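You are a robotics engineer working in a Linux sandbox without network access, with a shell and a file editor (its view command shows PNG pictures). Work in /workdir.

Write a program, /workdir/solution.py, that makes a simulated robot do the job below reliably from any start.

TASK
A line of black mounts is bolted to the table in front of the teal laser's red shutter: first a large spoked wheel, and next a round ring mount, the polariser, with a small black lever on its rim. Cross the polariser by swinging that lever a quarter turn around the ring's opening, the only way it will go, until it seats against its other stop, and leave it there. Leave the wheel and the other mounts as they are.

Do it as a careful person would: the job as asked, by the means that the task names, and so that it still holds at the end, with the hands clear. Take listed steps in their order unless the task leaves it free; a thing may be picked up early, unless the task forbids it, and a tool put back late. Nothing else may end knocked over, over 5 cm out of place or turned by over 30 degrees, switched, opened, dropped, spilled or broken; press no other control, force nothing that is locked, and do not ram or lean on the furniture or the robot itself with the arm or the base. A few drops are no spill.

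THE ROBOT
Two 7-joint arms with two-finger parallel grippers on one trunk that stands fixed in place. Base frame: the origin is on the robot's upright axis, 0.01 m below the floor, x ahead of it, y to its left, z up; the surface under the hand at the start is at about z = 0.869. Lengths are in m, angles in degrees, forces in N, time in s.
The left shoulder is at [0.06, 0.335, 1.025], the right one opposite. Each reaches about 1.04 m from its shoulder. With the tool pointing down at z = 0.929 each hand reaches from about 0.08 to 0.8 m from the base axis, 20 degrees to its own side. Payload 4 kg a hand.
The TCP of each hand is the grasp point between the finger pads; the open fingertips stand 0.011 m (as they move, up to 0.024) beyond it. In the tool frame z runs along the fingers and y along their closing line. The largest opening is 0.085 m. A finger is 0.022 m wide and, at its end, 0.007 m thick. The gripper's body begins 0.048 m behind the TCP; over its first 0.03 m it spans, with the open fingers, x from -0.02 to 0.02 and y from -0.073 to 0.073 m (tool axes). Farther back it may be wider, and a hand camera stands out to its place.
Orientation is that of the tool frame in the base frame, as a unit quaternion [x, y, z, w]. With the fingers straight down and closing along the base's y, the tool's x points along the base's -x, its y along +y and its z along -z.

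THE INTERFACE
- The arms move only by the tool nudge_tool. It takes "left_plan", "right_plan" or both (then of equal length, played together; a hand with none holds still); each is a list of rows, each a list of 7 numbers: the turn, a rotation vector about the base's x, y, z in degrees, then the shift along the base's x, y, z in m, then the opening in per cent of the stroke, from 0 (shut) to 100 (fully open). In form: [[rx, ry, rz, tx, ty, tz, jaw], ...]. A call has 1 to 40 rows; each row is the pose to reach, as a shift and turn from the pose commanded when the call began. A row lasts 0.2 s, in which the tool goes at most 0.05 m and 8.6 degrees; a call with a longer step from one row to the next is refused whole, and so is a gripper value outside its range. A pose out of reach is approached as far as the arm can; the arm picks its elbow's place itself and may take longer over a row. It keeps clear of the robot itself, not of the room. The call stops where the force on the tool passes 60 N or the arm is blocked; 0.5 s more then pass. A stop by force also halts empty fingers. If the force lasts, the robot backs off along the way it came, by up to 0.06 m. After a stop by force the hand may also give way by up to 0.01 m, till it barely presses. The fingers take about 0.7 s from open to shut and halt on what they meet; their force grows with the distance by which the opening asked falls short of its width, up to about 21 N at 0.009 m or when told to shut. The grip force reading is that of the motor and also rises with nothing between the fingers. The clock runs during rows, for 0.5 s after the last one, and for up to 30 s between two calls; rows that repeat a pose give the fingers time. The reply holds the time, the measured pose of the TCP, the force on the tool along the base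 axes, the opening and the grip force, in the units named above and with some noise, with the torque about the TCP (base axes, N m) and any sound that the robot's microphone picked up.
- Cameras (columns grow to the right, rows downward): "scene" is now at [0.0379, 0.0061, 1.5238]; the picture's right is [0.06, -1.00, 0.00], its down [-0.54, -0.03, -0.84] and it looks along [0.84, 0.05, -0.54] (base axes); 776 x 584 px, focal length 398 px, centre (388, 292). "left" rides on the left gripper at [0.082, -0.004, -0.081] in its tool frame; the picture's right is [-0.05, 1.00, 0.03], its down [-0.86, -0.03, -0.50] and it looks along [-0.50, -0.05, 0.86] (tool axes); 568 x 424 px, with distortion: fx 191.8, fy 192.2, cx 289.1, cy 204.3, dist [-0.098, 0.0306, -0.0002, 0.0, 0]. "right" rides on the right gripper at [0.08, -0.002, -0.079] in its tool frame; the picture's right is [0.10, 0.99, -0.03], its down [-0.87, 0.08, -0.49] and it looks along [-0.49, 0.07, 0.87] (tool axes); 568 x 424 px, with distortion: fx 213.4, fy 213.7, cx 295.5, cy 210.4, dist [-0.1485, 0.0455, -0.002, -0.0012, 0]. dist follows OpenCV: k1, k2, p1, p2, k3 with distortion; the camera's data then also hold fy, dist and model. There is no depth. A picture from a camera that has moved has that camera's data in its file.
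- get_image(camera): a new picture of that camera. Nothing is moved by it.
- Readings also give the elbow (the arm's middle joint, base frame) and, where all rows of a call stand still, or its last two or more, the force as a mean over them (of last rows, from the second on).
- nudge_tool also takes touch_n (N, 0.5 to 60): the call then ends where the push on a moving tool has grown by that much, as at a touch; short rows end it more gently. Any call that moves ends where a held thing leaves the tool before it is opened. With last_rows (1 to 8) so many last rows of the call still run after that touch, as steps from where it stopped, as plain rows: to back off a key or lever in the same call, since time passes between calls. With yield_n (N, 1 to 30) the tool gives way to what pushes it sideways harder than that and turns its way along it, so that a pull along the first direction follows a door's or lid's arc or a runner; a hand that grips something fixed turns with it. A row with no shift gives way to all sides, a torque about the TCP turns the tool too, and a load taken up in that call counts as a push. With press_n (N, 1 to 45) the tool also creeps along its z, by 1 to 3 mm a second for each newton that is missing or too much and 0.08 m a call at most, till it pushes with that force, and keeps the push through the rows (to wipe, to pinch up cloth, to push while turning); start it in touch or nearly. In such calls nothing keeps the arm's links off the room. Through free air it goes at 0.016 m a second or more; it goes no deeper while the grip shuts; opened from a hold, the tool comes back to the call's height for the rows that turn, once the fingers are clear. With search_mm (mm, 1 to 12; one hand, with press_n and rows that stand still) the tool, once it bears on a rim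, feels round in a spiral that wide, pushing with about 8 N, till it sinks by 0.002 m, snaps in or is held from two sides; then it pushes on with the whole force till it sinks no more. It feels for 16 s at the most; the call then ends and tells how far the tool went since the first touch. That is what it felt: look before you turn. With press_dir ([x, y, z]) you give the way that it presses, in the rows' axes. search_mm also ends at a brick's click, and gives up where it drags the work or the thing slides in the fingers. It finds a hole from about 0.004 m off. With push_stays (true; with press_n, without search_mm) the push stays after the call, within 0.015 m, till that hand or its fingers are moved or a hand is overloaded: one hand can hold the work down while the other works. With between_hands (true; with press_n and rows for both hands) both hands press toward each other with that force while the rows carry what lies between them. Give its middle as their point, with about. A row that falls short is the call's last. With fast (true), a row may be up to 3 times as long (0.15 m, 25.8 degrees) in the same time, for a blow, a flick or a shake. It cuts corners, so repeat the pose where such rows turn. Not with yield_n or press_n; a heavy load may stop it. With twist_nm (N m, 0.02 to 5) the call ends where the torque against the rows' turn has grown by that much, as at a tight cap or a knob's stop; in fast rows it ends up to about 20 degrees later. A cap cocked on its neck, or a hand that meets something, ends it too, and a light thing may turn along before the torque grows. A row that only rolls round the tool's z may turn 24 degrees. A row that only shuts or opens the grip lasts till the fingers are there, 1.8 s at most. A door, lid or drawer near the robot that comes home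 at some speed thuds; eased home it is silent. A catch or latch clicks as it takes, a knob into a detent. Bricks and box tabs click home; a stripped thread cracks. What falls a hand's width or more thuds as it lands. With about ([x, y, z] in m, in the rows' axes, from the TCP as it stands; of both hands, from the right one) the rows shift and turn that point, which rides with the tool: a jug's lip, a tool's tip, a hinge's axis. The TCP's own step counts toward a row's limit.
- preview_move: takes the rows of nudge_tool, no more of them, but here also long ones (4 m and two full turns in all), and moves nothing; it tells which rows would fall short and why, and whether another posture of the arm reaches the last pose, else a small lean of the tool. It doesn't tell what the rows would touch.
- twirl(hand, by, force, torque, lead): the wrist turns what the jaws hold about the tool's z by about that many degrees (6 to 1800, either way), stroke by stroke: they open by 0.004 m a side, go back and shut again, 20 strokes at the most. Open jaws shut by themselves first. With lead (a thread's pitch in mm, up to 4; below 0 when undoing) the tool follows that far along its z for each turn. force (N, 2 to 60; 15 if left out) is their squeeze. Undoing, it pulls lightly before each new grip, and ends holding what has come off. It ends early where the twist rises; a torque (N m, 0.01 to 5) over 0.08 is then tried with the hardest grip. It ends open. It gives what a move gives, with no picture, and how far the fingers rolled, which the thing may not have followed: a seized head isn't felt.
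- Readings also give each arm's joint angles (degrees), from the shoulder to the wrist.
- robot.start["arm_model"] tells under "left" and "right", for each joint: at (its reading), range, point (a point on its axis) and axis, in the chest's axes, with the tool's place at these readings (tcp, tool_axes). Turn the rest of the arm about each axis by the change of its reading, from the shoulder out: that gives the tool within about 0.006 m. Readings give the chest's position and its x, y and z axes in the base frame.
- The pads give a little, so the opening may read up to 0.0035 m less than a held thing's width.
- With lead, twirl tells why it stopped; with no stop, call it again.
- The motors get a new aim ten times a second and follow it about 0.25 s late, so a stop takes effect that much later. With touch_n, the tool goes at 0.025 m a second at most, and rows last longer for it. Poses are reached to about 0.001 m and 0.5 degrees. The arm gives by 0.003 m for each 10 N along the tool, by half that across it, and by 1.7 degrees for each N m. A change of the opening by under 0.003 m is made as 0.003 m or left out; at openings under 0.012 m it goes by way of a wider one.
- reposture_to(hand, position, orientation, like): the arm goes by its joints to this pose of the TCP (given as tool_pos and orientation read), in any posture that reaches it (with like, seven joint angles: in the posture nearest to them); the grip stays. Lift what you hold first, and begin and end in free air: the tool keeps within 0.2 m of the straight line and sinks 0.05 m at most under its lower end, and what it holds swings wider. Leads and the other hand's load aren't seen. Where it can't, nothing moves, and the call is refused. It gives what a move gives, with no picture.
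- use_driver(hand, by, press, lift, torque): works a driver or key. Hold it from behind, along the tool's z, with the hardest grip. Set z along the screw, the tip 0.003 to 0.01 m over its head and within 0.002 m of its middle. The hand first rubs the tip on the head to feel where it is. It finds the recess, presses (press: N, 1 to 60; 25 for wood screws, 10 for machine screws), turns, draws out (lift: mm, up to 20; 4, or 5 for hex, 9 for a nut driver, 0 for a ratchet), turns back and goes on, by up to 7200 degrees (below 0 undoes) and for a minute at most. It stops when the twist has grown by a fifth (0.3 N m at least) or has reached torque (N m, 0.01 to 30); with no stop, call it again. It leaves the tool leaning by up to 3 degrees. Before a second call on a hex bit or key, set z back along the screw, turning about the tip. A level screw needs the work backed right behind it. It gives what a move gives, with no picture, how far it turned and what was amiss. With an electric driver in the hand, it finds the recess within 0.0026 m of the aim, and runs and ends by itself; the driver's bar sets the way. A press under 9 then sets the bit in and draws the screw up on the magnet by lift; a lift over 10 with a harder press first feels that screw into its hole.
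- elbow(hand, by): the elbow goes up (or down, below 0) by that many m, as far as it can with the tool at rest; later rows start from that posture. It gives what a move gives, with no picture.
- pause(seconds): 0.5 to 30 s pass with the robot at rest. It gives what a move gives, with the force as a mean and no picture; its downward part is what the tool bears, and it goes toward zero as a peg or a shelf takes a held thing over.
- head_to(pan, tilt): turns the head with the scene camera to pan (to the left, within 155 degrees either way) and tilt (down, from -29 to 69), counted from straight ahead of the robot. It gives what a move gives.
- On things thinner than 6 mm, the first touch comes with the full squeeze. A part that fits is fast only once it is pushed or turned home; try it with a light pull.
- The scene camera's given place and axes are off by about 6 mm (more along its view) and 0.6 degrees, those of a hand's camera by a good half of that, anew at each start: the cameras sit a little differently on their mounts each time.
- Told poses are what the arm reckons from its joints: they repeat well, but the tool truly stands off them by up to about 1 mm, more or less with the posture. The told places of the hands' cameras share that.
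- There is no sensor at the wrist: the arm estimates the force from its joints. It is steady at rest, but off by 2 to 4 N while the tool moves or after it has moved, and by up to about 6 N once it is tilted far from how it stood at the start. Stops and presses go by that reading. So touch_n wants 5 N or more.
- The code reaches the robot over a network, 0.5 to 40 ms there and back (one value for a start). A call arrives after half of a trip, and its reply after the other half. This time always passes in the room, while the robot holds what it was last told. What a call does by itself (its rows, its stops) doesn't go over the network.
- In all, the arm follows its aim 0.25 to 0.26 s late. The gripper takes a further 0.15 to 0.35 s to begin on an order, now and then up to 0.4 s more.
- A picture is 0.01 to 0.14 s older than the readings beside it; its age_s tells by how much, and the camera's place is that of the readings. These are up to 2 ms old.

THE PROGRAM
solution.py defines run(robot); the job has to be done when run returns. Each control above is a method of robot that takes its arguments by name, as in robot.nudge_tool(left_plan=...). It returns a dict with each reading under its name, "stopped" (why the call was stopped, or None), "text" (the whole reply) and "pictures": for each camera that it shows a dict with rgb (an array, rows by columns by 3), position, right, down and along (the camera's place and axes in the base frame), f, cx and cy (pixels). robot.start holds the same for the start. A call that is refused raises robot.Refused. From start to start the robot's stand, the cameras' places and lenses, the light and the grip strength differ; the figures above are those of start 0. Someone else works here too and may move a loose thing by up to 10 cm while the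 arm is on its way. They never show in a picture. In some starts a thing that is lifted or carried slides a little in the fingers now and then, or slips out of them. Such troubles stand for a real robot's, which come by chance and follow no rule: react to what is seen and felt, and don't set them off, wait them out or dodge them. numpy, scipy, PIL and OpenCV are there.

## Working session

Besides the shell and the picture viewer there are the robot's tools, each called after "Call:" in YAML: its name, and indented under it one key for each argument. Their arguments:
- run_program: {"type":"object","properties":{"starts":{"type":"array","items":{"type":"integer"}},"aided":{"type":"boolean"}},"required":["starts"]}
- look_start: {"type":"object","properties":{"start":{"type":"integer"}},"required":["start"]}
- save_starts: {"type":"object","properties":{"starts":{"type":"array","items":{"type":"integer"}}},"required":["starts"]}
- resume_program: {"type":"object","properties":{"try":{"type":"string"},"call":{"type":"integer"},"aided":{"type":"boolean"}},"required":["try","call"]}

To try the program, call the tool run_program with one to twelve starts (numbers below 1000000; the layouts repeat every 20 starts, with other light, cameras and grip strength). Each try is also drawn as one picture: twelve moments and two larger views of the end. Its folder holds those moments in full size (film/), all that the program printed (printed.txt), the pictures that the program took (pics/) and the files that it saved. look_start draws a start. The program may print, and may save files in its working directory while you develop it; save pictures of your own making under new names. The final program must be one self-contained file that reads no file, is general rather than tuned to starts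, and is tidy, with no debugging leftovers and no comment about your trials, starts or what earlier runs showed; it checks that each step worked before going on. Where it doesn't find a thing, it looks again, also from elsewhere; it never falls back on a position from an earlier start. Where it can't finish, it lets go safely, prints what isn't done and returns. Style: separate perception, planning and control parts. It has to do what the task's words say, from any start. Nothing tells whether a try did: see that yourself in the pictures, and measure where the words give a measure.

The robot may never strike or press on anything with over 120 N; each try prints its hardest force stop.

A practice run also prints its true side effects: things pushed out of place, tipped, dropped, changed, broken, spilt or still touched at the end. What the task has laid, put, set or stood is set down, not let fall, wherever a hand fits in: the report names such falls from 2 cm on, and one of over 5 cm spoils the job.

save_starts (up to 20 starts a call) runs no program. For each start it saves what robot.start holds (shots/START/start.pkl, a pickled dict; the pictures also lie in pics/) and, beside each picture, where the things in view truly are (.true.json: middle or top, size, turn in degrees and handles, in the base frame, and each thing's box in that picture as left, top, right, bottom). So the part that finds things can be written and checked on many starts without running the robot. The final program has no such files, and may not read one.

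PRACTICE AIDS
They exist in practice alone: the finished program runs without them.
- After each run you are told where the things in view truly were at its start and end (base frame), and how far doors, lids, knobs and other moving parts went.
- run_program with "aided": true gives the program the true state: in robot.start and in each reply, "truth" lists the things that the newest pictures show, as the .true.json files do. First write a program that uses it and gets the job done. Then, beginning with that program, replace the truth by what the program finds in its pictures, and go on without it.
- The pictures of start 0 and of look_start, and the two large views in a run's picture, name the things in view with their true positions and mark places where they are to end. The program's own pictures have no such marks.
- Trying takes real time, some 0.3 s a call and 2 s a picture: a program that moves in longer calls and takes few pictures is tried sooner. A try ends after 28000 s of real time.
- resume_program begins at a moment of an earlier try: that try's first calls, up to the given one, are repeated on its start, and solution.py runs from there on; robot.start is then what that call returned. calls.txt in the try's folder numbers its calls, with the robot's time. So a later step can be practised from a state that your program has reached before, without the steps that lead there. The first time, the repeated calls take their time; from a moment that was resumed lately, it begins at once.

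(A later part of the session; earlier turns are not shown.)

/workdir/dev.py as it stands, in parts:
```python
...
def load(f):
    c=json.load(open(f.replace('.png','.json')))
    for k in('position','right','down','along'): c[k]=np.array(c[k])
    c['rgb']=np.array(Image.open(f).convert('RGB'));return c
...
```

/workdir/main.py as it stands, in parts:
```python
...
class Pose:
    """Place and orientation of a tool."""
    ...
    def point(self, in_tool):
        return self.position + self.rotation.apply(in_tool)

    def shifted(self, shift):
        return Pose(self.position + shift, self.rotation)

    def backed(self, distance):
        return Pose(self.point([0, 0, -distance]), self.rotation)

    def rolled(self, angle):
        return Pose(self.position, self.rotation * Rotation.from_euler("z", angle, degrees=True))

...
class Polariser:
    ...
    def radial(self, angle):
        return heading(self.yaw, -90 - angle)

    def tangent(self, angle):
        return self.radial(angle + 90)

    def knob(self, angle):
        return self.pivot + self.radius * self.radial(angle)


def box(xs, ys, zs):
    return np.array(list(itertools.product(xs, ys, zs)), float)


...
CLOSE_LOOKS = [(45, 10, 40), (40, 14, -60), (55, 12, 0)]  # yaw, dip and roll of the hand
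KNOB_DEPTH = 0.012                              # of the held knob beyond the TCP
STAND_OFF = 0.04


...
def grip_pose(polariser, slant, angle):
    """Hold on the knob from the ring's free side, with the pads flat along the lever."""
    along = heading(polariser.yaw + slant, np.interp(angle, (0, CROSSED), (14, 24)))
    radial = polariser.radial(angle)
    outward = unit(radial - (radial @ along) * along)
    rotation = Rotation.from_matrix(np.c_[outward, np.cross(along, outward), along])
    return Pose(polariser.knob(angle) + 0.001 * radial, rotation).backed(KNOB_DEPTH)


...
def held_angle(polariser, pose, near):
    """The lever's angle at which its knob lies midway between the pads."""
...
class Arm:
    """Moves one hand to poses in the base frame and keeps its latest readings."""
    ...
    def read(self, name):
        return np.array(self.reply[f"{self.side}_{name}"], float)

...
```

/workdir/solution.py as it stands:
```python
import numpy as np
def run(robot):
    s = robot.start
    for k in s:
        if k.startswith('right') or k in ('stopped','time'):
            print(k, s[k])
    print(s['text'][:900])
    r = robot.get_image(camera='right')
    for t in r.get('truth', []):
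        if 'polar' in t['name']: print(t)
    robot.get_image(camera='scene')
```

Call:
resume_program:
  try: "026_start9101"
  call: 34
  aided: true

```text
start 9101: the program ran to its end; ended at 60 s after 2 calls; force stops 0; side effects: polariser is still touched; picture: runs/028_start9101/film.png
truly, at the start (base frame, m): polariser lever middle [0.905, 0.01, 0.942], turned to 0.0 degrees (shut 0.0, open 90.0); beam viewing card middle [0.605, -0.15, 0.84], turned -96.0 degrees; post holder thumbscrew middle [0.743, -0.068, 0.887], turned to 0.0 degrees (shut 0.0, open 360.0); hex key middle [0.702, -0.265, 0.842], turned -17.0 degrees; grey glass filter middle [0.629, 0.111, 0.869], turned -39.0 degrees; red glass filter middle [0.654, 0.091, 0.869], turned -39.0 degrees; blue glass filter middle [0.68, 0.07, 0.869], turned -39.0 degrees; filter rack middle [0.65, 0.094, 0.852], turned -39.0 degrees; long steel post middle [0.607, 0.256, 0.889], turned -49.0 degrees
truly, at the end (base frame, m): polariser lever middle [0.9, 0.01, 0.94], turned to 37.9 degrees (shut 0.0, open 90.0); filter wheel middle [0.901, 0.178, 0.96], turned to 0.0 degrees (shut 0.0, open 270.0); blue glass filter middle [0.68, 0.07, 0.869], turned -39.0 degrees; lint-free wipe middle [1.054, 0.045, 0.84], its own corners [[0.956, 0.08, 0.84], [0.956, 0.079, 0.841], [1.142, 0.101, 0.841], [1.142, 0.101, 0.84]], 52% lying open; red glass filter middle [0.654, 0.091, 0.869], turned -39.0 degrees; short steel post middle [0.717, 0.185, 0.877], turned -109.0 degrees; filter rack middle [0.65, 0.094, 0.852], turned -39.0 degrees; grey glass filter middle [0.629, 0.111, 0.869], turned -39.0 degrees; beam shutter middle [0.918, 0.303, 0.952], turned to -0.0 degrees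 (shut 0.0, open 70.0); beam viewing card middle [0.605, -0.15, 0.84], turned -96.0 degrees; screw dish middle [1.112, -0.19, 0.859], turned -140.0 degrees; hex key middle [0.702, -0.265, 0.842], turned -17.0 degrees; long steel post middle [0.607, 0.256, 0.889], turned -49.0 degrees; laser power knob middle [0.843, 0.385, 0.891], turned to 135.0 degrees (shut 0.0, open 270.0); laser safety glasses middle [0.653, 0.356, 0.863], turned -63.0 degrees; power meter middle [0.729, -0.406, 0.879], turned -88.0 degrees
truly, parts that move: polariser lever turns from 0 (shut) to 90 (open) degrees: 0 at the start, 0 to 37.9 on the way, 37.9 at the end; post holder thumbscrew turns from 0 (shut) to 360 (open) degrees: 0 at the start, 0 to 0 on the way, 0 at the end; meter on key slides from 0 (shut) to 1 (open) mm: -0 at the start, -0 to -0 on the way, -0 at the end; meter zero key slides from 0 (shut) to 1 (open) mm: -0 at the start, -0 to -0 on the way, -0 at the end; flip beam block turns from 0 (shut) to 90 (open) degrees: 90 at the start, 90 to 90 on the way, 90 at the end; filter wheel turns from 0 (shut) to 270 (open) degrees: 0 at the start, 0 to 0 on the way, 0 at the end; beam shutter turns from 0 (shut) to 70 (open) degrees: -0 at the start, -0 to -0 on the way, -0 at the end; laser power knob turns from 0 (shut) to 270 (open) degrees: 135 at the start, 135 to 135 on the way, 135 at the end
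stopped None
time 59.5
right_tool_pos [0.8658, 0.0017, 0.982]
right_orientation [0.46, 0.648, 0.599, -0.094]
right_contact_force [50.0, 24.1, 9.7]
right_ft_torque [1.0, 0.77, 0.0]
right_gripper_width 0.0127
right_finger_force 42.5
right_joint angles [2.0, 67.3, -9.8, 46.5, 101.1, -51.1, -26.4]
right_elbow [0.448, -0.3221, 1.1881]
right joints allow a turn about the tool's z of [150.0, -230.0]
time: 59.5
left_tool_pos: [0.3611, 0.4207, 1.2181]
left_orientation: [0.001, 1.0, 0.0, -0.001]
left_contact_force: [0.2, -1.1, 1.6]
left_ft_torque: [0.08, 0.05, 0.11]
left_gripper_width: 0.0852
left_finger_force: 0.1
left_joint angles: [87.6, -18.5, 75.9, 75.0, 19.0, 108.7, 173.9]
left_elbow: [0.0651, 0.4579, 1.4261]
right_tool_pos: [0.8658, 0.0017, 0.982]
right_orientation: [0.46, 0.648, 0.599, -0.094]
right_contact_force: [50.0, 24.1, 9.7]
right_ft_torque: [1.0, 0.77, 0.0]
right_gripper_width: 0.0127
right_finger_force: 42.5
right_joint angles: [2.0, 67.3, -9.8, 46.5, 101.1, -51.1, -26.4]
right_elbow: [0.448, -0.3221, 1.1881]
right joints allow a turn about the tool's z of: [150.0, -230.0]
chest position: [0.0012, 0.0007, 1.0249]
chest axes: [[1.0, 0.0, -0.0014], [0.0, 1.0, -0.0007], [0.0014, 0.0007, 1.0]]
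head pan, tilt: [5.0, 31.9]
{'name': 'polariser lever', 'centre': [0.9, 0.01, 0.94], 'handles': [[0.871, 0.009, 0.978]], 'moves': 'turns', 'axis': [0.03, -1.0, 0.0], 'pivot': [0.905, 0.021, 0.933], 'now': 37.9, 'shut_open': [0.0, 90.0]}
```

View /tmp/m9101.png

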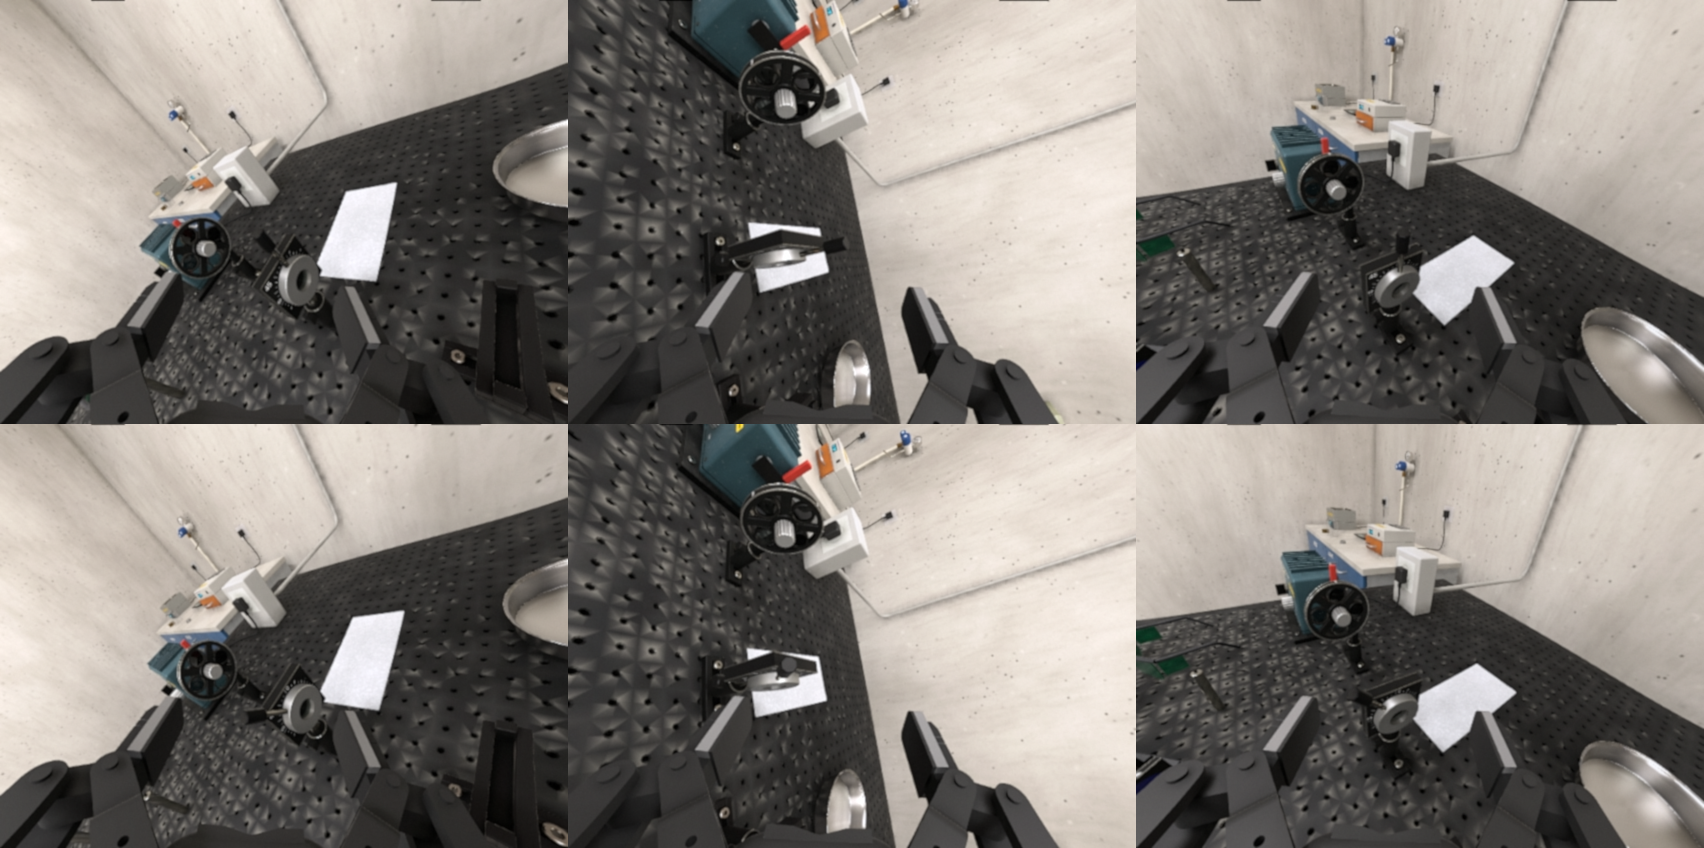

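```bash
cd /workdir && cp main.py solution.py && ls *.py && cat > clear2.py <<'EOF'
import numpy as np
from main import *
np.set_printoptions(suppress=True, precision=1, linewidth=200)
def finger_pts(width, tip=0.024):
    pts=[]
    for s in (-1,1):
        pts.append(box(np.linspace(-0.011,0.011,12), s*(width/2+np.linspace(0,0.007,5)), np.linspace(-0.015,tip,21)))
    return pts
def dist_plate(T, P):
    k=T.radius/57
    q=Rotation.from_euler('z',T.yaw,degrees=True).inv().apply(P-T.pivot)/k
    lo=np.array([-29.5,6,-29.5]);hi=np.array([29.5,15.5,29.5])
    d=np.maximum(lo-q,q-hi)
    out=np.linalg.norm(np.maximum(d,0),axis=1)+np.minimum(d.max(axis=1),0)
    i=out.argmin()
    return out[i]*k*1000,q[i],i
if __name__=='__main__':
    T=Polariser(np.array([0.9053,0.010,0.933]),1.7,0.057)
    pose=Pose(np.array([0.8658,0.0017,0.982]),Rotation.from_quat([0.46,0.648,0.599,-0.094]))
    print('knob in tool',pose.rotation.inv().apply(T.knob(37.9)-pose.position)*1000)
    for f in finger_pts(0.0127):
        d,q,i=dist_plate(T,pose.point(f)); print('measured pose: gap',round(d,1),'at',q,'tool',f[i]*1000)
    for slant in (62,50,40,30):
        print('slant',slant,[ (a,[round(dist_plate(T,grip_pose(T,slant,a).point(f))[0],1) for f in finger_pts(0.011)]) for a in range(20,71,5)])
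EOF
python3 clear2.py | sed 's/np.float64//g'; ls runs/028_start9101/pics
```

```text
collect.py
dev.py
fit2.py
fitdims.py
frc.py
inject1.py
inject2.py
inject3.py
inject4.py
inject5.py
main.py
mont.py
off.py
reach.py
replay.py
sol_v1.py
sol_v2.py
sol_v3.py
solution.py
t1.py
t2.py
t3.py
knob in tool [-1.7 -0.6  9.3]
measured pose: gap 0.2 at [-28.5   9.1  29.7] tool [-11.   -8.1  24. ]
measured pose: gap 10.1 at [-18.3   6.7  39.6] tool [-11.    6.3  24. ]
slant 62 [(20, [(7.7), (13.6)]), (25, [(5.0), (12.5)]), (30, [(2.3), (11.0)]), (35, [(1.4), (9.3)]), (40, [(1.5), (7.3)]), (45, [(4.2), (5.2)]), (50, [(6.6), (3.0)]), (55, [(8.6), (2.2)]), (60, [(10.3), (2.2)]), (65, [(11.7), (3.8)]), (70, [(12.8), (6.4)])]
slant 50 [(20, [(8.0), (13.9)]), (25, [(5.3), (12.8)]), (30, [(2.3), (11.6)]), (35, [(0.9), (10.1)]), (40, [(2.0), (8.6)]), (45, [(4.5), (7.1)]), (50, [(6.9), (5.0)]), (55, [(9.0), (4.6)]), (60, [(10.7), (4.6)]), (65, [(12.1), (4.9)]), (70, [(13.1), (6.1)])]
slant 40 [(20, [(8.4), (14.3)]), (25, [(5.7), (13.4)]), (30, [(2.7), (12.3)]), (35, [(1.0), (11.1)]), (40, [(2.1), (10.0)]), (45, [(4.7), (8.5)]), (50, [(7.5), (6.4)]), (55, [(9.9), (5.9)]), (60, [(11.8), (6.3)]), (65, [(13.2), (6.6)]), (70, [(14.3), (7.6)])]
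slant 30 [(20, [(8.9), (14.9)]), (25, [(6.3), (13.9)]), (30, [(3.2), (12.9)]), (35, [(0.6), (12.0)]), (40, [(2.0), (11.2)]), (45, [(4.5), (9.8)]), (50, [(7.6), (7.7)]), (55, [(10.3), (6.8)]), (60, [(12.6), (7.4)]), (65, [(14.3), (7.8)]), (70, [(15.6), (9.0)])]
044_right.json
044_right.png
045_scene.json
045_scene.png
```

```bash
cd /workdir && python3 -c "
from PIL import Image, ImageEnhance
import numpy as np
m=Image.open('runs/028_start9101/pics/044_right.png').convert('RGB').crop((200,170,400,340)).resize((1000,850),Image.BICUBIC)
a=(np.asarray(m)/255.)**0.55
Image.fromarray((a*255).astype('uint8')).save('/tmp/c44.png')"
cat > clear3.py <<'EOF'
from clear2 import *
import glob, json
Ls={}
for f in glob.glob('shots/*/**/*.true.json',recursive=True)+glob.glob('shots/*/*.true.json'):
    d=json.load(open(f))
    d=d if isinstance(d,list) else d.get('things',d)
    for t in d:
        if 'polariser lever' in t['name']:
            Ls[f.split('/')[1]]=round(t['handles'][0][2]-t['pivot'][2],3)
print(len(Ls),np.unique(list(Ls.values()),return_counts=True)[0]*1000,np.unique(list(Ls.values()),return_counts=True)[1])
def gp(T,slant,a,out,depth):
    p=grip_pose(T,slant,a).backed(depth-KNOB_DEPTH)
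    return p.shifted((out-0.001)*T.radial(a))
for L in (0.052,0.057,0.063):
    T=Polariser(np.zeros(3),0,L)
    for depth in (0.009,0.012,0.015):
        print('L',L,'depth',depth,{out:[round(float(min(dist_plate(T,gp(T,s,a,out/1000,depth).point(f))[0] for a in range(20,75,2) for f in finger_pts(0.011))),1) for s in (62,45,30)] for out in (1,3,4,5,6,7)})
EOF
python3 clear3.py
```

```text
30 [56. 57. 58. 59. 62. 63. 64. 65.] [ 2 13  8  1  1  3  1  1]
L 0.052 depth 0.009 {1: [-1.2, -1.7, -1.9], 3: [0.3, -0.5, -0.7], 4: [1.1, 0.0, 0.0], 5: [2.0, 0.9, 0.9], 6: [2.9, 1.9, 1.8], 7: [3.8, 2.9, 2.7]}
L 0.052 depth 0.012 {1: [0.0, -0.0, -0.3], 3: [1.6, 1.4, 1.2], 4: [2.6, 2.3, 2.2], 5: [3.6, 3.3, 3.1], 6: [4.6, 4.2, 4.1], 7: [5.6, 5.2, 5.1]}
L 0.052 depth 0.015 {1: [2.1, 1.8, 1.5], 3: [3.9, 3.6, 3.5], 4: [4.8, 4.6, 4.5], 5: [5.7, 5.5, 5.5], 6: [6.7, 6.5, 6.5], 7: [7.6, 7.5, 7.5]}
L 0.057 depth 0.009 {1: [-0.2, -0.8, -1.1], 3: [1.2, 0.4, 0.3], 4: [2.2, 1.3, 1.1], 5: [3.1, 2.2, 2.1], 6: [4.1, 3.2, 3.1], 7: [5.1, 4.2, 4.0]}
L 0.057 depth 0.012 {1: [1.2, 0.8, 0.6], 3: [3.0, 2.7, 2.5], 4: [4.0, 3.7, 3.5], 5: [4.9, 4.6, 4.5], 6: [5.9, 5.6, 5.5], 7: [6.9, 6.5, 6.5]}
L 0.057 depth 0.015 {1: [3.5, 3.2, 3.0], 3: [5.3, 5.0, 4.9], 4: [6.2, 6.0, 5.9], 5: [7.2, 7.0, 6.9], 6: [8.1, 8.0, 7.9], 7: [9.0, 8.9, 8.8]}
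L 0.063 depth 0.009 {1: [0.8, 0.4, -0.1], 3: [2.8, 2.1, 1.7], 4: [3.8, 3.0, 2.7], 5: [4.8, 4.0, 3.7], 6: [5.8, 4.9, 4.6], 7: [6.8, 5.9, 5.6]}
L 0.063 depth 0.012 {1: [2.8, 2.4, 2.2], 3: [4.7, 4.4, 4.2], 4: [5.6, 5.3, 5.1], 5: [6.6, 6.3, 6.1], 6: [7.6, 7.3, 7.1], 7: [8.5, 8.3, 8.1]}
L 0.063 depth 0.015 {1: [5.2, 4.7, 4.6], 3: [7.0, 6.7, 6.6], 4: [8.0, 7.6, 7.6], 5: [8.9, 8.6, 8.5], 6: [9.8, 9.6, 9.5], 7: [10.8, 10.6, 10.5]}
```

View /tmp/c44.png

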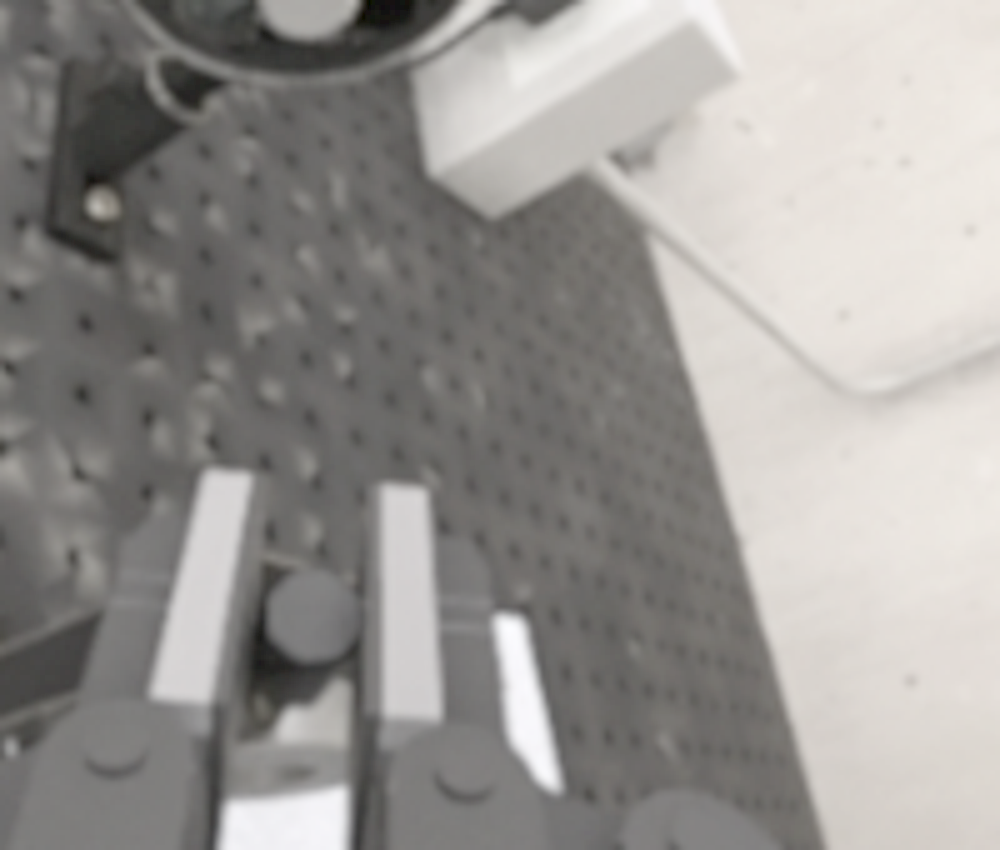

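```bash
cd /workdir && cat > clear4.py <<'EOF'
from clear2 import *
def gp(T,slant,a,seat):
    r=grip_pose(T,slant,a).rotation
    return Pose(T.knob(a)-r.apply(seat),r).rolled(ROLL_AHEAD)
for L in (0.055,0.057,0.064):
    T=Polariser(np.zeros(3),0,L)
    for z in (10,12,13,14):
        print('L',L,'z',z,{x:[round(float(min(dist_plate(T,gp(T,s,a,np.array([-x,0,z])/1000).point(f))[0] for a in range(20,75,2) for f in finger_pts(0.011))),1) for s in (62,45,30)] for x in (1,4,5,6)})
EOF
python3 clear4.py
for d in runs/0[012]*_start*; do n=$(grep -c nudge $d/calls.txt); echo "$d $n"; done | awk '$2>42' | tail -60 | column -c 200; grep -h -o "slant [0-9]*" runs/*/printed.txt | sort | uniq -c; grep -l -E "/(2[5-9]|3[0-9]|4[0-9])N" runs/*/printed.txt
```

```text
L 0.055 z 10 {1: [-0.4, -1.0, -1.4], 4: [1.4, 0.4, -0.2], 5: [2.3, 0.8, 0.2], 6: [3.1, 1.4, 0.6]}
L 0.055 z 12 {1: [0.6, -0.1, -0.2], 4: [2.5, 1.6, 1.1], 5: [3.3, 2.2, 1.7], 6: [4.2, 2.9, 2.2]}
L 0.055 z 13 {1: [1.0, 0.5, 0.3], 4: [3.1, 2.3, 1.9], 5: [3.9, 3.0, 2.4], 6: [4.7, 3.6, 3.0]}
L 0.055 z 14 {1: [1.6, 1.3, 1.0], 4: [3.6, 3.0, 2.8], 5: [4.4, 3.7, 3.3], 6: [5.2, 4.3, 3.8]}
L 0.057 z 10 {1: [-0.1, -0.4, -1.0], 4: [1.9, 0.7, 0.3], 5: [2.8, 1.2, 0.6], 6: [3.6, 2.0, 1.1]}
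L 0.057 z 12 {1: [0.9, 0.2, 0.2], 4: [3.0, 2.2, 1.6], 5: [3.9, 2.7, 2.2], 6: [4.7, 3.4, 2.7]}
L 0.057 z 13 {1: [1.6, 0.9, 0.8], 4: [3.6, 2.9, 2.4], 5: [4.4, 3.5, 3.0], 6: [5.2, 4.1, 3.5]}
L 0.057 z 14 {1: [2.2, 1.7, 1.5], 4: [4.1, 3.6, 3.3], 5: [4.9, 4.2, 3.8], 6: [5.8, 4.9, 4.4]}
L 0.064 z 10 {1: [1.3, 0.6, 0.4], 4: [3.9, 2.4, 1.9], 5: [4.7, 3.1, 2.4], 6: [5.5, 3.9, 2.9]}
L 0.064 z 12 {1: [2.6, 2.2, 1.9], 4: [4.9, 3.9, 3.5], 5: [5.7, 4.6, 4.1], 6: [6.6, 5.2, 4.6]}
L 0.064 z 13 {1: [3.4, 2.9, 2.6], 4: [5.4, 4.7, 4.4], 5: [6.3, 5.3, 4.9], 6: [7.1, 6.0, 5.5]}
L 0.064 z 14 {1: [4.1, 3.7, 3.4], 4: [6.1, 5.5, 5.2], 5: [6.8, 6.1, 5.7], 6: [7.7, 6.8, 6.3]}
      3 slant 44
      3 slant 47
      3 slant 48
      1 slant 52
      1 slant 58
      2 slant 60
     17 slant 62
runs/016_start0/printed.txt
runs/016_start105/printed.txt
runs/017_start0/printed.txt
runs/018_start0/printed.txt
runs/018_start108/printed.txt
runs/019_start0/printed.txt
runs/019_start100/printed.txt
runs/020_start0/printed.txt
runs/024_start4305/printed.txtbash: column: command not found
```

```bash
cd /workdir && for d in runs/0[12]*_start*; do n=$(grep -c nudge $d/calls.txt); echo -n "${d#runs/}:$n "; done; echo; grep -o "slant [45][0-9]" runs/*/printed.txt | sort -u
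```

```text
010_start0:36 010_start111:27 011_start111:32 012_start0:35 013_start100:40 013_start101:37 013_start102:36 013_start103:36 013_start104:39 013_start105:38 013_start106:36 013_start107:36 013_start108:38 013_start111:35 014_start0:45 014_start209:40 014_start210:45 015_start211:40 015_start212:40 015_start213:40 015_start214:41 015_start215:39 015_start216:41 015_start217:43 015_start218:40 015_start219:41 016_start0:90 016_start105:76 017_start0:51 018_start0:64 018_start105:58 018_start108:59 019_start0:46 019_start100:44 020_start0:47 021_start4300:42 021_start4301:38 021_start4302:42 021_start4303:40 021_start4304:38 021_start4305:59 021_start4306:38 021_start4307:38 021_start4308:39 021_start4314:39 022_start4305:59 023_start4305:16 024_start4305:42 025_start7702:40 025_start7705:41 025_start7708:38 025_start7709:39 025_start7711:39 025_start7712:38 025_start7714:39 025_start7716:40 025_start7718:40 025_start7725:40 026_start0:45 026_start9101:60 026_start9103:40 026_start9104:39 026_start9106:39 026_start9107:41 026_start9110:39 026_start9113:39 026_start9115:40 026_start9117:40 026_start9119:40 027_start9101:39 028_start9101:24 
runs/013_start105/printed.txt:slant 48
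runs/013_start108/printed.txt:slant 48
runs/016_start105/printed.txt:slant 47
runs/016_start105/printed.txt:slant 58
runs/018_start105/printed.txt:slant 47
runs/018_start108/printed.txt:slant 47
runs/019_start0/printed.txt:slant 44
runs/019_start100/printed.txt:slant 44
runs/020_start0/printed.txt:slant 44
runs/022_start4305/printed.txt:slant 48
runs/022_start4305/printed.txt:slant 52
```

```bash
cd /workdir && python3 - <<'EOF'
s=open('main.py').read()
s=s.replace("""KNOB_DEPTH = 0.012                              # of the held knob beyond the TCP
""","""KNOB_DEPTH = 0.012                              # of the held knob beyond the TCP
GRIP_OUTSET = 0.005                             # along the knob: the tips pass the plate's corner
""")
s=s.replace("polariser.knob(angle) + 0.001 * radial","polariser.knob(angle) + GRIP_OUTSET * radial")
open('main.py','w').write(s)
EOF
diff sol_v3.py main.py
cat > inject6.py <<'EOF'


# ---- diagnosis
np.set_printoptions(suppress=True, linewidth=260, precision=1)
def _gap(T, pose, width):
    P = np.vstack([box(np.linspace(-0.011,0.011,12), s*(width/2+np.linspace(0,0.007,5)), np.linspace(-0.015,0.024,21)) for s in (-1,1)])
    k = T.radius/57
    q = Rotation.from_euler('z',T.yaw,degrees=True).inv().apply(pose.point(P)-T.pivot)/k
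    d = np.maximum(np.array([-29.5,6,-29.5])-q, q-np.array([29.5,15.5,29.5]))
    return (np.linalg.norm(np.maximum(d,0),axis=1)+np.minimum(d.max(axis=1),0)).min()*k*1000
_swing = swing_to_stop
def swing_to_stop(arm, p, slant):
    t = [t for t in arm.robot.get_image(camera='right')['truth'] + arm.robot.start['truth'] if 'polar' in t['name']][0]
    ax = np.array(t['axis'], float); ax /= np.linalg.norm(ax)
    d = np.array(t['handles'][0]) - t['pivot']
    T = Polariser(t['pivot'] + (d @ ax) * ax, np.degrees(np.arctan2(ax[0], -ax[1])), np.linalg.norm(d - (d @ ax) * ax))
    rows = []; last = [p.angle]
    def follow(poses, **k):
        try:
            Arm.follow(arm, poses, **k)
        finally:
            a = last[0] = held_angle(T, arm.pose, last[0])
            kn = arm.pose.rotation.inv().apply(T.knob(a) - arm.pose.position) * 1000
            rows.append([a, -arm.read('contact_force') @ T.tangent(a), np.linalg.norm(arm.read('contact_force')), kn[0], kn[2], arm.read('gripper_width')*1000, _gap(T, arm.pose, arm.read('gripper_width'))])
    arm.follow = follow
    try: _swing(arm, p, slant)
    finally:
        del arm.follow
        r = np.array(rows)
        print('slant', slant, 'L %.0f' % (T.radius*1000), 'err', (p.pivot - T.pivot) * 1000, 'n', len(r), 'push med %.0f' % np.median(r[:,1]), 'Fmax %.0f' % r[:,2].max(), 'x %.1f..%.1f z %.1f..%.1f' % (r[:,3].min(), r[:,3].max(), r[:,4].min(), r[:,4].max()), 'w %.1f..%.1f' % (r[:,5].min(), r[:,5].max()), 'gap %.1f' % r[:,6].min())
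        print(np.round(r[:,0]).astype(int))
EOF
cat main.py inject6.py > solution.py
```

```text
380a381
> GRIP_OUTSET = 0.005                             # along the knob: the tips pass the plate's corner
408c409
<     return Pose(polariser.knob(angle) + 0.001 * radial, rotation).backed(KNOB_DEPTH)
---
>     return Pose(polariser.knob(angle) + GRIP_OUTSET * radial, rotation).backed(KNOB_DEPTH)
```

Call:
run_program:
  starts: [9101,0,210,4305,108,217]
  aided: true

```text
start 9101: the program ran to its end; ended at 86 s after 53 calls; force stops 0; side effects: none; picture: runs/029_start9101/film.png
truly, at the start (base frame, m): polariser lever middle [0.905, 0.01, 0.942], turned to 0.0 degrees (shut 0.0, open 90.0); beam viewing card middle [0.605, -0.15, 0.84], turned -96.0 degrees; post holder thumbscrew middle [0.743, -0.068, 0.887], turned to 0.0 degrees (shut 0.0, open 360.0); hex key middle [0.702, -0.265, 0.842], turned -17.0 degrees; grey glass filter middle [0.629, 0.111, 0.869], turned -39.0 degrees; red glass filter middle [0.654, 0.091, 0.869], turned -39.0 degrees; blue glass filter middle [0.68, 0.07, 0.869], turned -39.0 degrees; filter rack middle [0.65, 0.094, 0.852], turned -39.0 degrees; long steel post middle [0.607, 0.256, 0.889], turned -49.0 degrees
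truly, at the end (base frame, m): polariser lever middle [0.896, 0.01, 0.933], turned to 90.0 degrees (shut 0.0, open 90.0); post holder thumbscrew middle [0.743, -0.068, 0.887], turned to 0.0 degrees (shut 0.0, open 360.0); flip beam block middle [0.982, -0.252, 0.916], turned to 90.0 degrees (shut 0.0, open 90.0); blue glass filter middle [0.68, 0.07, 0.869], turned -39.0 degrees; filter wheel middle [0.901, 0.178, 0.96], turned to 0.0 degrees (shut 0.0, open 270.0); red glass filter middle [0.654, 0.091, 0.869], turned -39.0 degrees; hex key middle [0.702, -0.265, 0.842], turned -17.0 degrees; beam viewing card middle [0.605, -0.15, 0.84], turned -96.0 degrees; filter rack middle [0.65, 0.094, 0.852], turned -39.0 degrees; grey glass filter middle [0.629, 0.111, 0.869], turned -39.0 degrees; short steel post middle [0.717, 0.185, 0.877], turned -109.0 degrees; lint-free wipe middle [1.054, 0.045, 0.84], its own corners [[0.956, 0.08, 0.84], [0.956, 0.079, 0.841], [1.142, 0.101, 0.841], [1.142, 0.101, 0.84]], 52% lying open; power meter middle [0.729, -0.406, 0.879], turned -88.0 degrees; screw dish middle [1.112, -0.19, 0.859], turned -140.0 degrees; sensor lead middle [0.88, -0.43, 0.869]; beam shutter middle [0.918, 0.303, 0.952], turned to -0.0 degrees (shut 0.0, open 70.0)
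truly, parts that move: polariser lever turns from 0 (shut) to 90 (open) degrees: 0 at the start, 0 to 90 on the way, 90 at the end; post holder thumbscrew turns from 0 (shut) to 360 (open) degrees: 0 at the start, 0 to 0 on the way, 0 at the end; meter on key slides from 0 (shut) to 1 (open) mm: -0 at the start, -0 to -0 on the way, -0 at the end; meter zero key slides from 0 (shut) to 1 (open) mm: -0 at the start, -0 to -0 on the way, -0 at the end; flip beam block turns from 0 (shut) to 90 (open) degrees: 90 at the start, 90 to 90 on the way, 90 at the end; filter wheel turns from 0 (shut) to 270 (open) degrees: 0 at the start, 0 to 0 on the way, 0 at the end; beam shutter turns from 0 (shut) to 70 (open) degrees: -0 at the start, -0 to -0 on the way, -0 at the end; laser power knob turns from 0 (shut) to 270 (open) degrees: 135 at the start, 135 to 135 on the way, 135 at the end
slant 62 L 57 err [0.6 1.3 0.2] n 19 push med 6 Fmax 13 x -4.8..-3.2 z 10.9..12.2 w 10.8..12.3 gap 3.1
[ 5 10 15 20 26 31 36 41 47 53 58 63 68 73 78 83 88 89 89]
The polariser is crossed: its lever is on the stop, seen at 91 degrees.

start 0: the program ran to its end; ended at 98 s after 60 calls; force stops 0; side effects: none; picture: runs/029_start0/film.png
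truly, at the start (base frame, m): polariser lever middle [0.88, -0.051, 0.973], turned to 0.0 degrees (shut 0.0, open 90.0); long steel post middle [0.616, 0.123, 0.919], turned -81.0 degrees; short steel post middle [0.663, 0.154, 0.907], turned -124.0 degrees; laser safety glasses middle [0.66, 0.31, 0.892], turned -59.0 degrees; blue glass filter middle [0.62, 0.005, 0.898], turned -144.0 degrees; red glass filter middle [0.647, 0.025, 0.898], turned -144.0 degrees; grey glass filter middle [0.674, 0.044, 0.898], turned -144.0 degrees; filter rack middle [0.652, 0.028, 0.881], turned -144.0 degrees; beam viewing card middle [0.543, -0.163, 0.869], turned -35.0 degrees
truly, at the end (base frame, m): polariser lever middle [0.871, -0.051, 0.964], turned to 90.0 degrees (shut 0.0, open 90.0); post holder thumbscrew middle [0.713, -0.124, 0.916], turned to 0.0 degrees (shut 0.0, open 360.0); flip beam block middle [0.949, -0.32, 0.946], turned to 90.0 degrees (shut 0.0, open 90.0); hex key middle [0.666, -0.271, 0.871], turned 5.0 degrees; red glass filter middle [0.647, 0.025, 0.898], turned -144.0 degrees; grey glass filter middle [0.674, 0.044, 0.898], turned -144.0 degrees; filter wheel middle [0.882, 0.121, 0.991], turned to 0.0 degrees (shut 0.0, open 270.0); blue glass filter middle [0.62, 0.005, 0.898], turned -144.0 degrees; filter rack middle [0.652, 0.028, 0.881], turned -144.0 degrees; beam viewing card middle [0.543, -0.163, 0.869], turned -35.0 degrees; lint-free wipe middle [1.033, -0.02, 0.869], its own corners [[0.934, 0.018, 0.869], [0.934, 0.018, 0.87], [1.125, 0.033, 0.87], [1.125, 0.033, 0.869]], 52% lying open; long steel post middle [0.616, 0.123, 0.919], turned -81.0 degrees; laser safety glasses middle [0.66, 0.31, 0.892], turned -59.0 degrees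; short steel post middle [0.663, 0.154, 0.907], turned -124.0 degrees; power meter middle [0.686, -0.467, 0.909], turned -90.0 degrees; sensor lead middle [0.842, -0.497, 0.898]
truly, parts that move: polariser lever turns from 0 (shut) to 90 (open) degrees: 0 at the start, 0 to 90 on the way, 90 at the end; post holder thumbscrew turns from 0 (shut) to 360 (open) degrees: 0 at the start, 0 to 0 on the way, 0 at the end; meter on key slides from 0 (shut) to 1 (open) mm: -0 at the start, -0 to -0 on the way, -0 at the end; meter zero key slides from 0 (shut) to 1 (open) mm: -0 at the start, -0 to -0 on the way, -0 at the end; flip beam block turns from 0 (shut) to 90 (open) degrees: 90 at the start, 90 to 90 on the way, 90 at the end; filter wheel turns from 0 (shut) to 270 (open) degrees: 0 at the start, 0 to 0 on the way, 0 at the end; beam shutter turns from 0 (shut) to 70 (open) degrees: -0 at the start, -0 to -0 on the way, -0 at the end
slant 62 L 57 err [-0.3  1.9  0.5] n 27 push med 23 Fmax 27 x -7.4..-3.2 z 9.1..17.7 w 11.5..13.1 gap 5.3
[ 1  2  6 11 15 19 23 28 31 35 39 42 46 49 53 56 58 62 66 70 74 78 82 86 90 90 90]
The polariser is crossed: its lever is on the stop, seen at 92 degrees.

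start 210: the program ran to its end; ended at 96 s after 60 calls; force stops 0; side effects: none; picture: runs/029_start210/film.png
truly, at the start (base frame, m): polariser lever middle [0.888, 0.074, 0.943], turned to 0.0 degrees (shut 0.0, open 90.0); long steel post middle [0.628, 0.199, 0.89], turned -52.0 degrees; laser safety glasses middle [0.632, 0.417, 0.864], turned -69.0 degrees; short steel post middle [0.706, 0.195, 0.878], turned -40.0 degrees; beam viewing card middle [0.637, -0.16, 0.841], turned -111.0 degrees
truly, at the end (base frame, m): polariser lever middle [0.879, 0.074, 0.934], turned to 90.0 degrees (shut 0.0, open 90.0); post holder thumbscrew middle [0.732, -0.014, 0.888], turned to 0.0 degrees (shut 0.0, open 360.0); blue glass filter middle [0.771, 0.069, 0.87], turned -42.0 degrees; red glass filter middle [0.747, 0.091, 0.87], turned -42.0 degrees; grey glass filter middle [0.722, 0.113, 0.87], turned -42.0 degrees; filter rack middle [0.743, 0.095, 0.853], turned -42.0 degrees; flip beam block middle [0.983, -0.181, 0.917], turned to 90.0 degrees (shut 0.0, open 90.0); hex key middle [0.71, -0.166, 0.843], turned 0.0 degrees; filter wheel middle [0.871, 0.242, 0.961], turned to 0.0 degrees (shut 0.0, open 270.0); beam viewing card middle [0.637, -0.16, 0.841], turned -111.0 degrees; short steel post middle [0.706, 0.195, 0.878], turned -40.0 degrees; long steel post middle [0.628, 0.199, 0.89], turned -52.0 degrees; lint-free wipe middle [1.034, 0.12, 0.841], its own corners [[0.933, 0.147, 0.841], [0.933, 0.147, 0.842], [1.117, 0.181, 0.842], [1.117, 0.181, 0.841]], 52% lying open; laser safety glasses middle [0.632, 0.417, 0.864], turned -69.0 degrees; power meter middle [0.741, -0.352, 0.881], turned -84.0 degrees; sensor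 lead middle [0.887, -0.372, 0.871]
truly, parts that move: polariser lever turns from 0 (shut) to 90 (open) degrees: 0 at the start, 0 to 90 on the way, 90 at the end; meter on key slides from 0 (shut) to 1 (open) mm: -0 at the start, -0 to -0 on the way, -0 at the end; meter zero key slides from 0 (shut) to 1 (open) mm: -0 at the start, -0 to -0 on the way, -0 at the end; post holder thumbscrew turns from 0 (shut) to 360 (open) degrees: 0 at the start, 0 to 0 on the way, 0 at the end; flip beam block turns from 0 (shut) to 90 (open) degrees: 90 at the start, 90 to 90 on the way, 90 at the end; filter wheel turns from 0 (shut) to 270 (open) degrees: 0 at the start, 0 to 0 on the way, 0 at the end; beam shutter turns from 0 (shut) to 70 (open) degrees: -0 at the start, -0 to -0 on the way, -0 at the end
slant 61 L 57 err [-0.6  0.7 -0.4] n 26 push med 22 Fmax 39 x -3.6..-0.8 z 11.7..17.1 w 11.2..13.3 gap 3.7
[ 1  2  7 11 16 20 24 29 33 37 41 44 48 52 55 58 62 66 69 73 77 81 85 90 89 90]
The polariser is crossed: its lever is on the stop, seen at 90 degrees.

start 4305: the program ran to its end; ended at 103 s after 60 calls; force stops 0; side effects: none; picture: runs/029_start4305/film.png
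truly, at the start (base frame, m): polariser lever middle [0.986, 0.005, 0.953], turned to 0.0 degrees (shut 0.0, open 90.0); grey glass filter middle [0.723, 0.127, 0.879], turned -54.0 degrees; long steel post middle [0.752, 0.225, 0.899], turned -35.0 degrees; red glass filter middle [0.742, 0.1, 0.879], turned -54.0 degrees
truly, at the end (base frame, m): polariser lever middle [0.977, 0.005, 0.944], turned to 90.0 degrees (shut 0.0, open 90.0); post holder thumbscrew middle [0.817, -0.063, 0.897], turned to 0.0 degrees (shut 0.0, open 360.0); hex key middle [0.81, -0.223, 0.852], turned 21.0 degrees; flip beam block middle [1.046, -0.265, 0.926], turned to 90.0 degrees (shut 0.0, open 90.0); blue glass filter middle [0.762, 0.073, 0.879], turned -54.0 degrees; beam viewing card middle [0.733, -0.153, 0.85], turned -143.0 degrees; filter wheel middle [0.993, 0.176, 0.971], turned to 0.0 degrees (shut 0.0, open 270.0); red glass filter middle [0.742, 0.1, 0.879], turned -54.0 degrees; short steel post middle [0.786, 0.157, 0.887], turned -106.0 degrees; filter rack middle [0.739, 0.104, 0.862], turned -54.0 degrees; grey glass filter middle [0.723, 0.127, 0.879], turned -54.0 degrees; lint-free wipe middle [1.14, 0.031, 0.85], its own corners [[1.043, 0.072, 0.849], [1.043, 0.072, 0.85], [1.233, 0.08, 0.85], [1.233, 0.081, 0.849]], 52% lying open; power meter middle [0.779, -0.404, 0.89], turned -92.0 degrees; long steel post middle [0.752, 0.225, 0.899], turned -35.0 degrees; sensor lead middle [0.924, -0.444, 0.879]; screw dish middle [1.224, -0.185, 0.869], turned -41.0 degrees
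truly, parts that move: polariser lever turns from 0 (shut) to 90 (open) degrees: 0 at the start, 0 to 90 on the way, 90 at the end; post holder thumbscrew turns from 0 (shut) to 360 (open) degrees: 0 at the start, 0 to 0 on the way, 0 at the end; meter zero key slides from 0 (shut) to 1 (open) mm: -0 at the start, -0 to -0 on the way, -0 at the end; meter on key slides from 0 (shut) to 1 (open) mm: -0 at the start, -0 to -0 on the way, -0 at the end; flip beam block turns from 0 (shut) to 90 (open) degrees: 90 at the start, 90 to 90 on the way, 90 at the end; filter wheel turns from 0 (shut) to 270 (open) degrees: 0 at the start, 0 to 0 on the way, 0 at the end; beam shutter turns from 0 (shut) to 70 (open) degrees: -0 at the start, -0 to -0 on the way, -0 at the end; laser power knob turns from 0 (shut) to 270 (open) degrees: 135 at the start, 135 to 135 on the way, 135 at the end
slant 48 L 57 err [0.5 1.1 1.6] n 26 push med 29 Fmax 47 x -7.3..-0.2 z 13.0..20.3 w 11.2..12.2 gap 6.8
[ 0  0  2  6 11 14 18 22 26 30 34 39 42 46 48 51 54 57 61 64 68 73 78 85 88 88]
The polariser is crossed: its lever is on the stop, seen at 92 degrees.

start 108: the program ran to its end; ended at 95 s after 57 calls; force stops 0; side effects: none; picture: runs/029_start108/film.png
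truly, at the start (base frame, m): polariser lever middle [0.922, 0.069, 1.071], turned to 0.0 degrees (shut 0.0, open 90.0); grey glass filter middle [0.634, 0.152, 0.987], turned -35.0 degrees; long steel post middle [0.614, 0.312, 1.01], turned -24.0 degrees; red glass filter middle [0.664, 0.131, 0.987], turned -35.0 degrees; filter rack middle [0.659, 0.134, 0.968], turned -35.0 degrees; beam viewing card middle [0.673, -0.116, 0.955], turned -79.0 degrees; laser safety glasses middle [0.597, 0.45, 0.981], turned -80.0 degrees; blue glass filter middle [0.695, 0.11, 0.987], turned -35.0 degrees; short steel post middle [0.713, 0.232, 0.997], turned -49.0 degrees
truly, at the end (base frame, m): polariser lever middle [0.912, 0.068, 1.061], turned to 90.0 degrees (shut 0.0, open 90.0); post holder thumbscrew middle [0.746, -0.037, 1.008], turned to 0.0 degrees (shut 0.0, open 360.0); blue glass filter middle [0.695, 0.11, 0.987], turned -35.0 degrees; laser safety glasses middle [0.597, 0.45, 0.981], turned -80.0 degrees; beam viewing card middle [0.673, -0.116, 0.955], turned -79.0 degrees; flip beam block middle [1.037, -0.221, 1.041], turned to 90.0 degrees (shut 0.0, open 90.0); filter wheel middle [0.9, 0.26, 1.091], turned to 0.0 degrees (shut 0.0, open 270.0); red glass filter middle [0.664, 0.131, 0.987], turned -35.0 degrees; hex key middle [0.761, -0.234, 0.957], turned -8.0 degrees; filter rack middle [0.659, 0.134, 0.968], turned -35.0 degrees; long steel post middle [0.614, 0.312, 1.01], turned -24.0 degrees; grey glass filter middle [0.634, 0.152, 0.987], turned -35.0 degrees; short steel post middle [0.713, 0.232, 0.997], turned -49.0 degrees; lint-free wipe middle [1.088, 0.125, 0.955], its own corners [[0.973, 0.153, 0.955], [0.973, 0.153, 0.955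], [1.182, 0.197, 0.955], [1.182, 0.197, 0.955]], 52% lying open; power meter middle [0.766, -0.422, 1.0], turned -83.0 degrees
truly, parts that move: polariser lever turns from 0 (shut) to 90 (open) degrees: 0 at the start, 0 to 90 on the way, 90 at the end; post holder thumbscrew turns from 0 (shut) to 360 (open) degrees: 0 at the start, 0 to 0 on the way, 0 at the end; meter on key slides from 0 (shut) to 2 (open) mm: -0 at the start, -0 to -0 on the way, -0 at the end; meter zero key slides from 0 (shut) to 2 (open) mm: -0 at the start, -0 to -0 on the way, -0 at the end; filter wheel turns from 0 (shut) to 270 (open) degrees: 0 at the start, 0 to 0 on the way, 0 at the end; flip beam block turns from 0 (shut) to 90 (open) degrees: 90 at the start, 90 to 90 on the way, 90 at the end; beam shutter turns from 0 (shut) to 70 (open) degrees: -0 at the start, -0 to -0 on the way, -0 at the end
slant 47 L 64 err [-1.2 -0.8 -0.1] n 23 push med 17 Fmax 26 x -3.2..-0.6 z 14.9..18.5 w 12.2..14.0 gap 6.7
[ 0  2  5  9 14 18 23 29 34 40 45 50 55 60 65 69 74 79 83 88 91 90 91]
The polariser is crossed: its lever is on the stop, seen at 90 degrees.

start 217: the program ran to its end; ended at 97 s after 57 calls; force stops 0; side effects: none; picture: runs/029_start217/film.png
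truly, at the start (base frame, m): polariser lever middle [0.865, 0.073, 0.976], turned to 0.0 degrees (shut 0.0, open 90.0); beam viewing card middle [0.56, -0.131, 0.871], turned -123.0 degrees; long steel post middle [0.59, 0.205, 0.921], turned -87.0 degrees; post holder thumbscrew middle [0.701, -0.014, 0.919], turned to 0.0 degrees (shut 0.0, open 360.0); short steel post middle [0.612, 0.286, 0.909], turned -101.0 degrees; grey glass filter middle [0.668, 0.12, 0.9], turned -36.0 degrees; red glass filter middle [0.696, 0.1, 0.9], turned -36.0 degrees
truly, at the end (base frame, m): polariser lever middle [0.856, 0.072, 0.967], turned to 90.0 degrees (shut 0.0, open 90.0); post holder thumbscrew middle [0.701, -0.014, 0.919], turned to 0.0 degrees (shut 0.0, open 360.0); blue glass filter middle [0.723, 0.081, 0.9], turned -36.0 degrees; red glass filter middle [0.696, 0.1, 0.9], turned -36.0 degrees; grey glass filter middle [0.668, 0.12, 0.9], turned -36.0 degrees; filter rack middle [0.691, 0.104, 0.883], turned -36.0 degrees; flip beam block middle [0.955, -0.195, 0.949], turned to 90.0 degrees (shut 0.0, open 90.0); filter wheel middle [0.854, 0.246, 0.994], turned to 0.0 degrees (shut 0.0, open 270.0); hex key middle [0.727, -0.209, 0.873], turned -11.0 degrees; beam viewing card middle [0.56, -0.131, 0.871], turned -123.0 degrees; long steel post middle [0.59, 0.205, 0.921], turned -87.0 degrees; laser safety glasses middle [0.607, 0.436, 0.895], turned -69.0 degrees; lint-free wipe middle [1.017, 0.115, 0.871], its own corners [[0.914, 0.146, 0.871], [0.914, 0.146, 0.871], [1.106, 0.176, 0.871], [1.106, 0.176, 0.871]], 52% lying open; screw dish middle [1.059, -0.156, 0.891], turned -129.0 degrees; power meter middle [0.699, -0.364, 0.912], turned -86.0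 degrees; short steel post middle [0.612, 0.286, 0.909], turned -101.0 degrees
truly, parts that move: polariser lever turns from 0 (shut) to 90 (open) degrees: 0 at the start, 0 to 90 on the way, 90 at the end; post holder thumbscrew turns from 0 (shut) to 360 (open) degrees: 0 at the start, 0 to 0 on the way, 0 at the end; meter on key slides from 0 (shut) to 1 (open) mm: -0 at the start, -0 to -0 on the way, -0 at the end; meter zero key slides from 0 (shut) to 1 (open) mm: -0 at the start, -0 to -0 on the way, -0 at the end; flip beam block turns from 0 (shut) to 90 (open) degrees: 90 at the start, 90 to 90 on the way, 90 at the end; filter wheel turns from 0 (shut) to 270 (open) degrees: 0 at the start, 0 to 0 on the way, 0 at the end; beam shutter turns from 0 (shut) to 70 (open) degrees: -0 at the start, -0 to -0 on the way, -0 at the end
slant 62 L 58 err [0.1 2.  0.1] n 23 push med 15 Fmax 37 x -5.6..-2.8 z 10.8..15.7 w 11.2..13.2 gap 4.5
[ 2  3  6 11 16 20 25 30 35 39 43 47 52 57 62 66 71 76 81 86 89 89 89]
The polariser is crossed: its lever is on the stop, seen at 90 degrees.
```

```bash
cd /workdir && sed -i "s/# along the knob: the tips pass the plate's corner/# along the lever, to clear the plate's corner/" main.py && cp main.py solution.py && cp main.py sol_v4.py && diff sol_v3.py solution.py; python3 -m py_compile solution.py && awk 'length>100' solution.py; grep -n -i -E "truth|diagnos|inject" solution.py
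```

```text
380a381
> GRIP_OUTSET = 0.005                             # along the lever, to clear the plate's corner
408c409
<     return Pose(polariser.knob(angle) + 0.001 * radial, rotation).backed(KNOB_DEPTH)
---
>     return Pose(polariser.knob(angle) + GRIP_OUTSET * radial, rotation).backed(KNOB_DEPTH)
```

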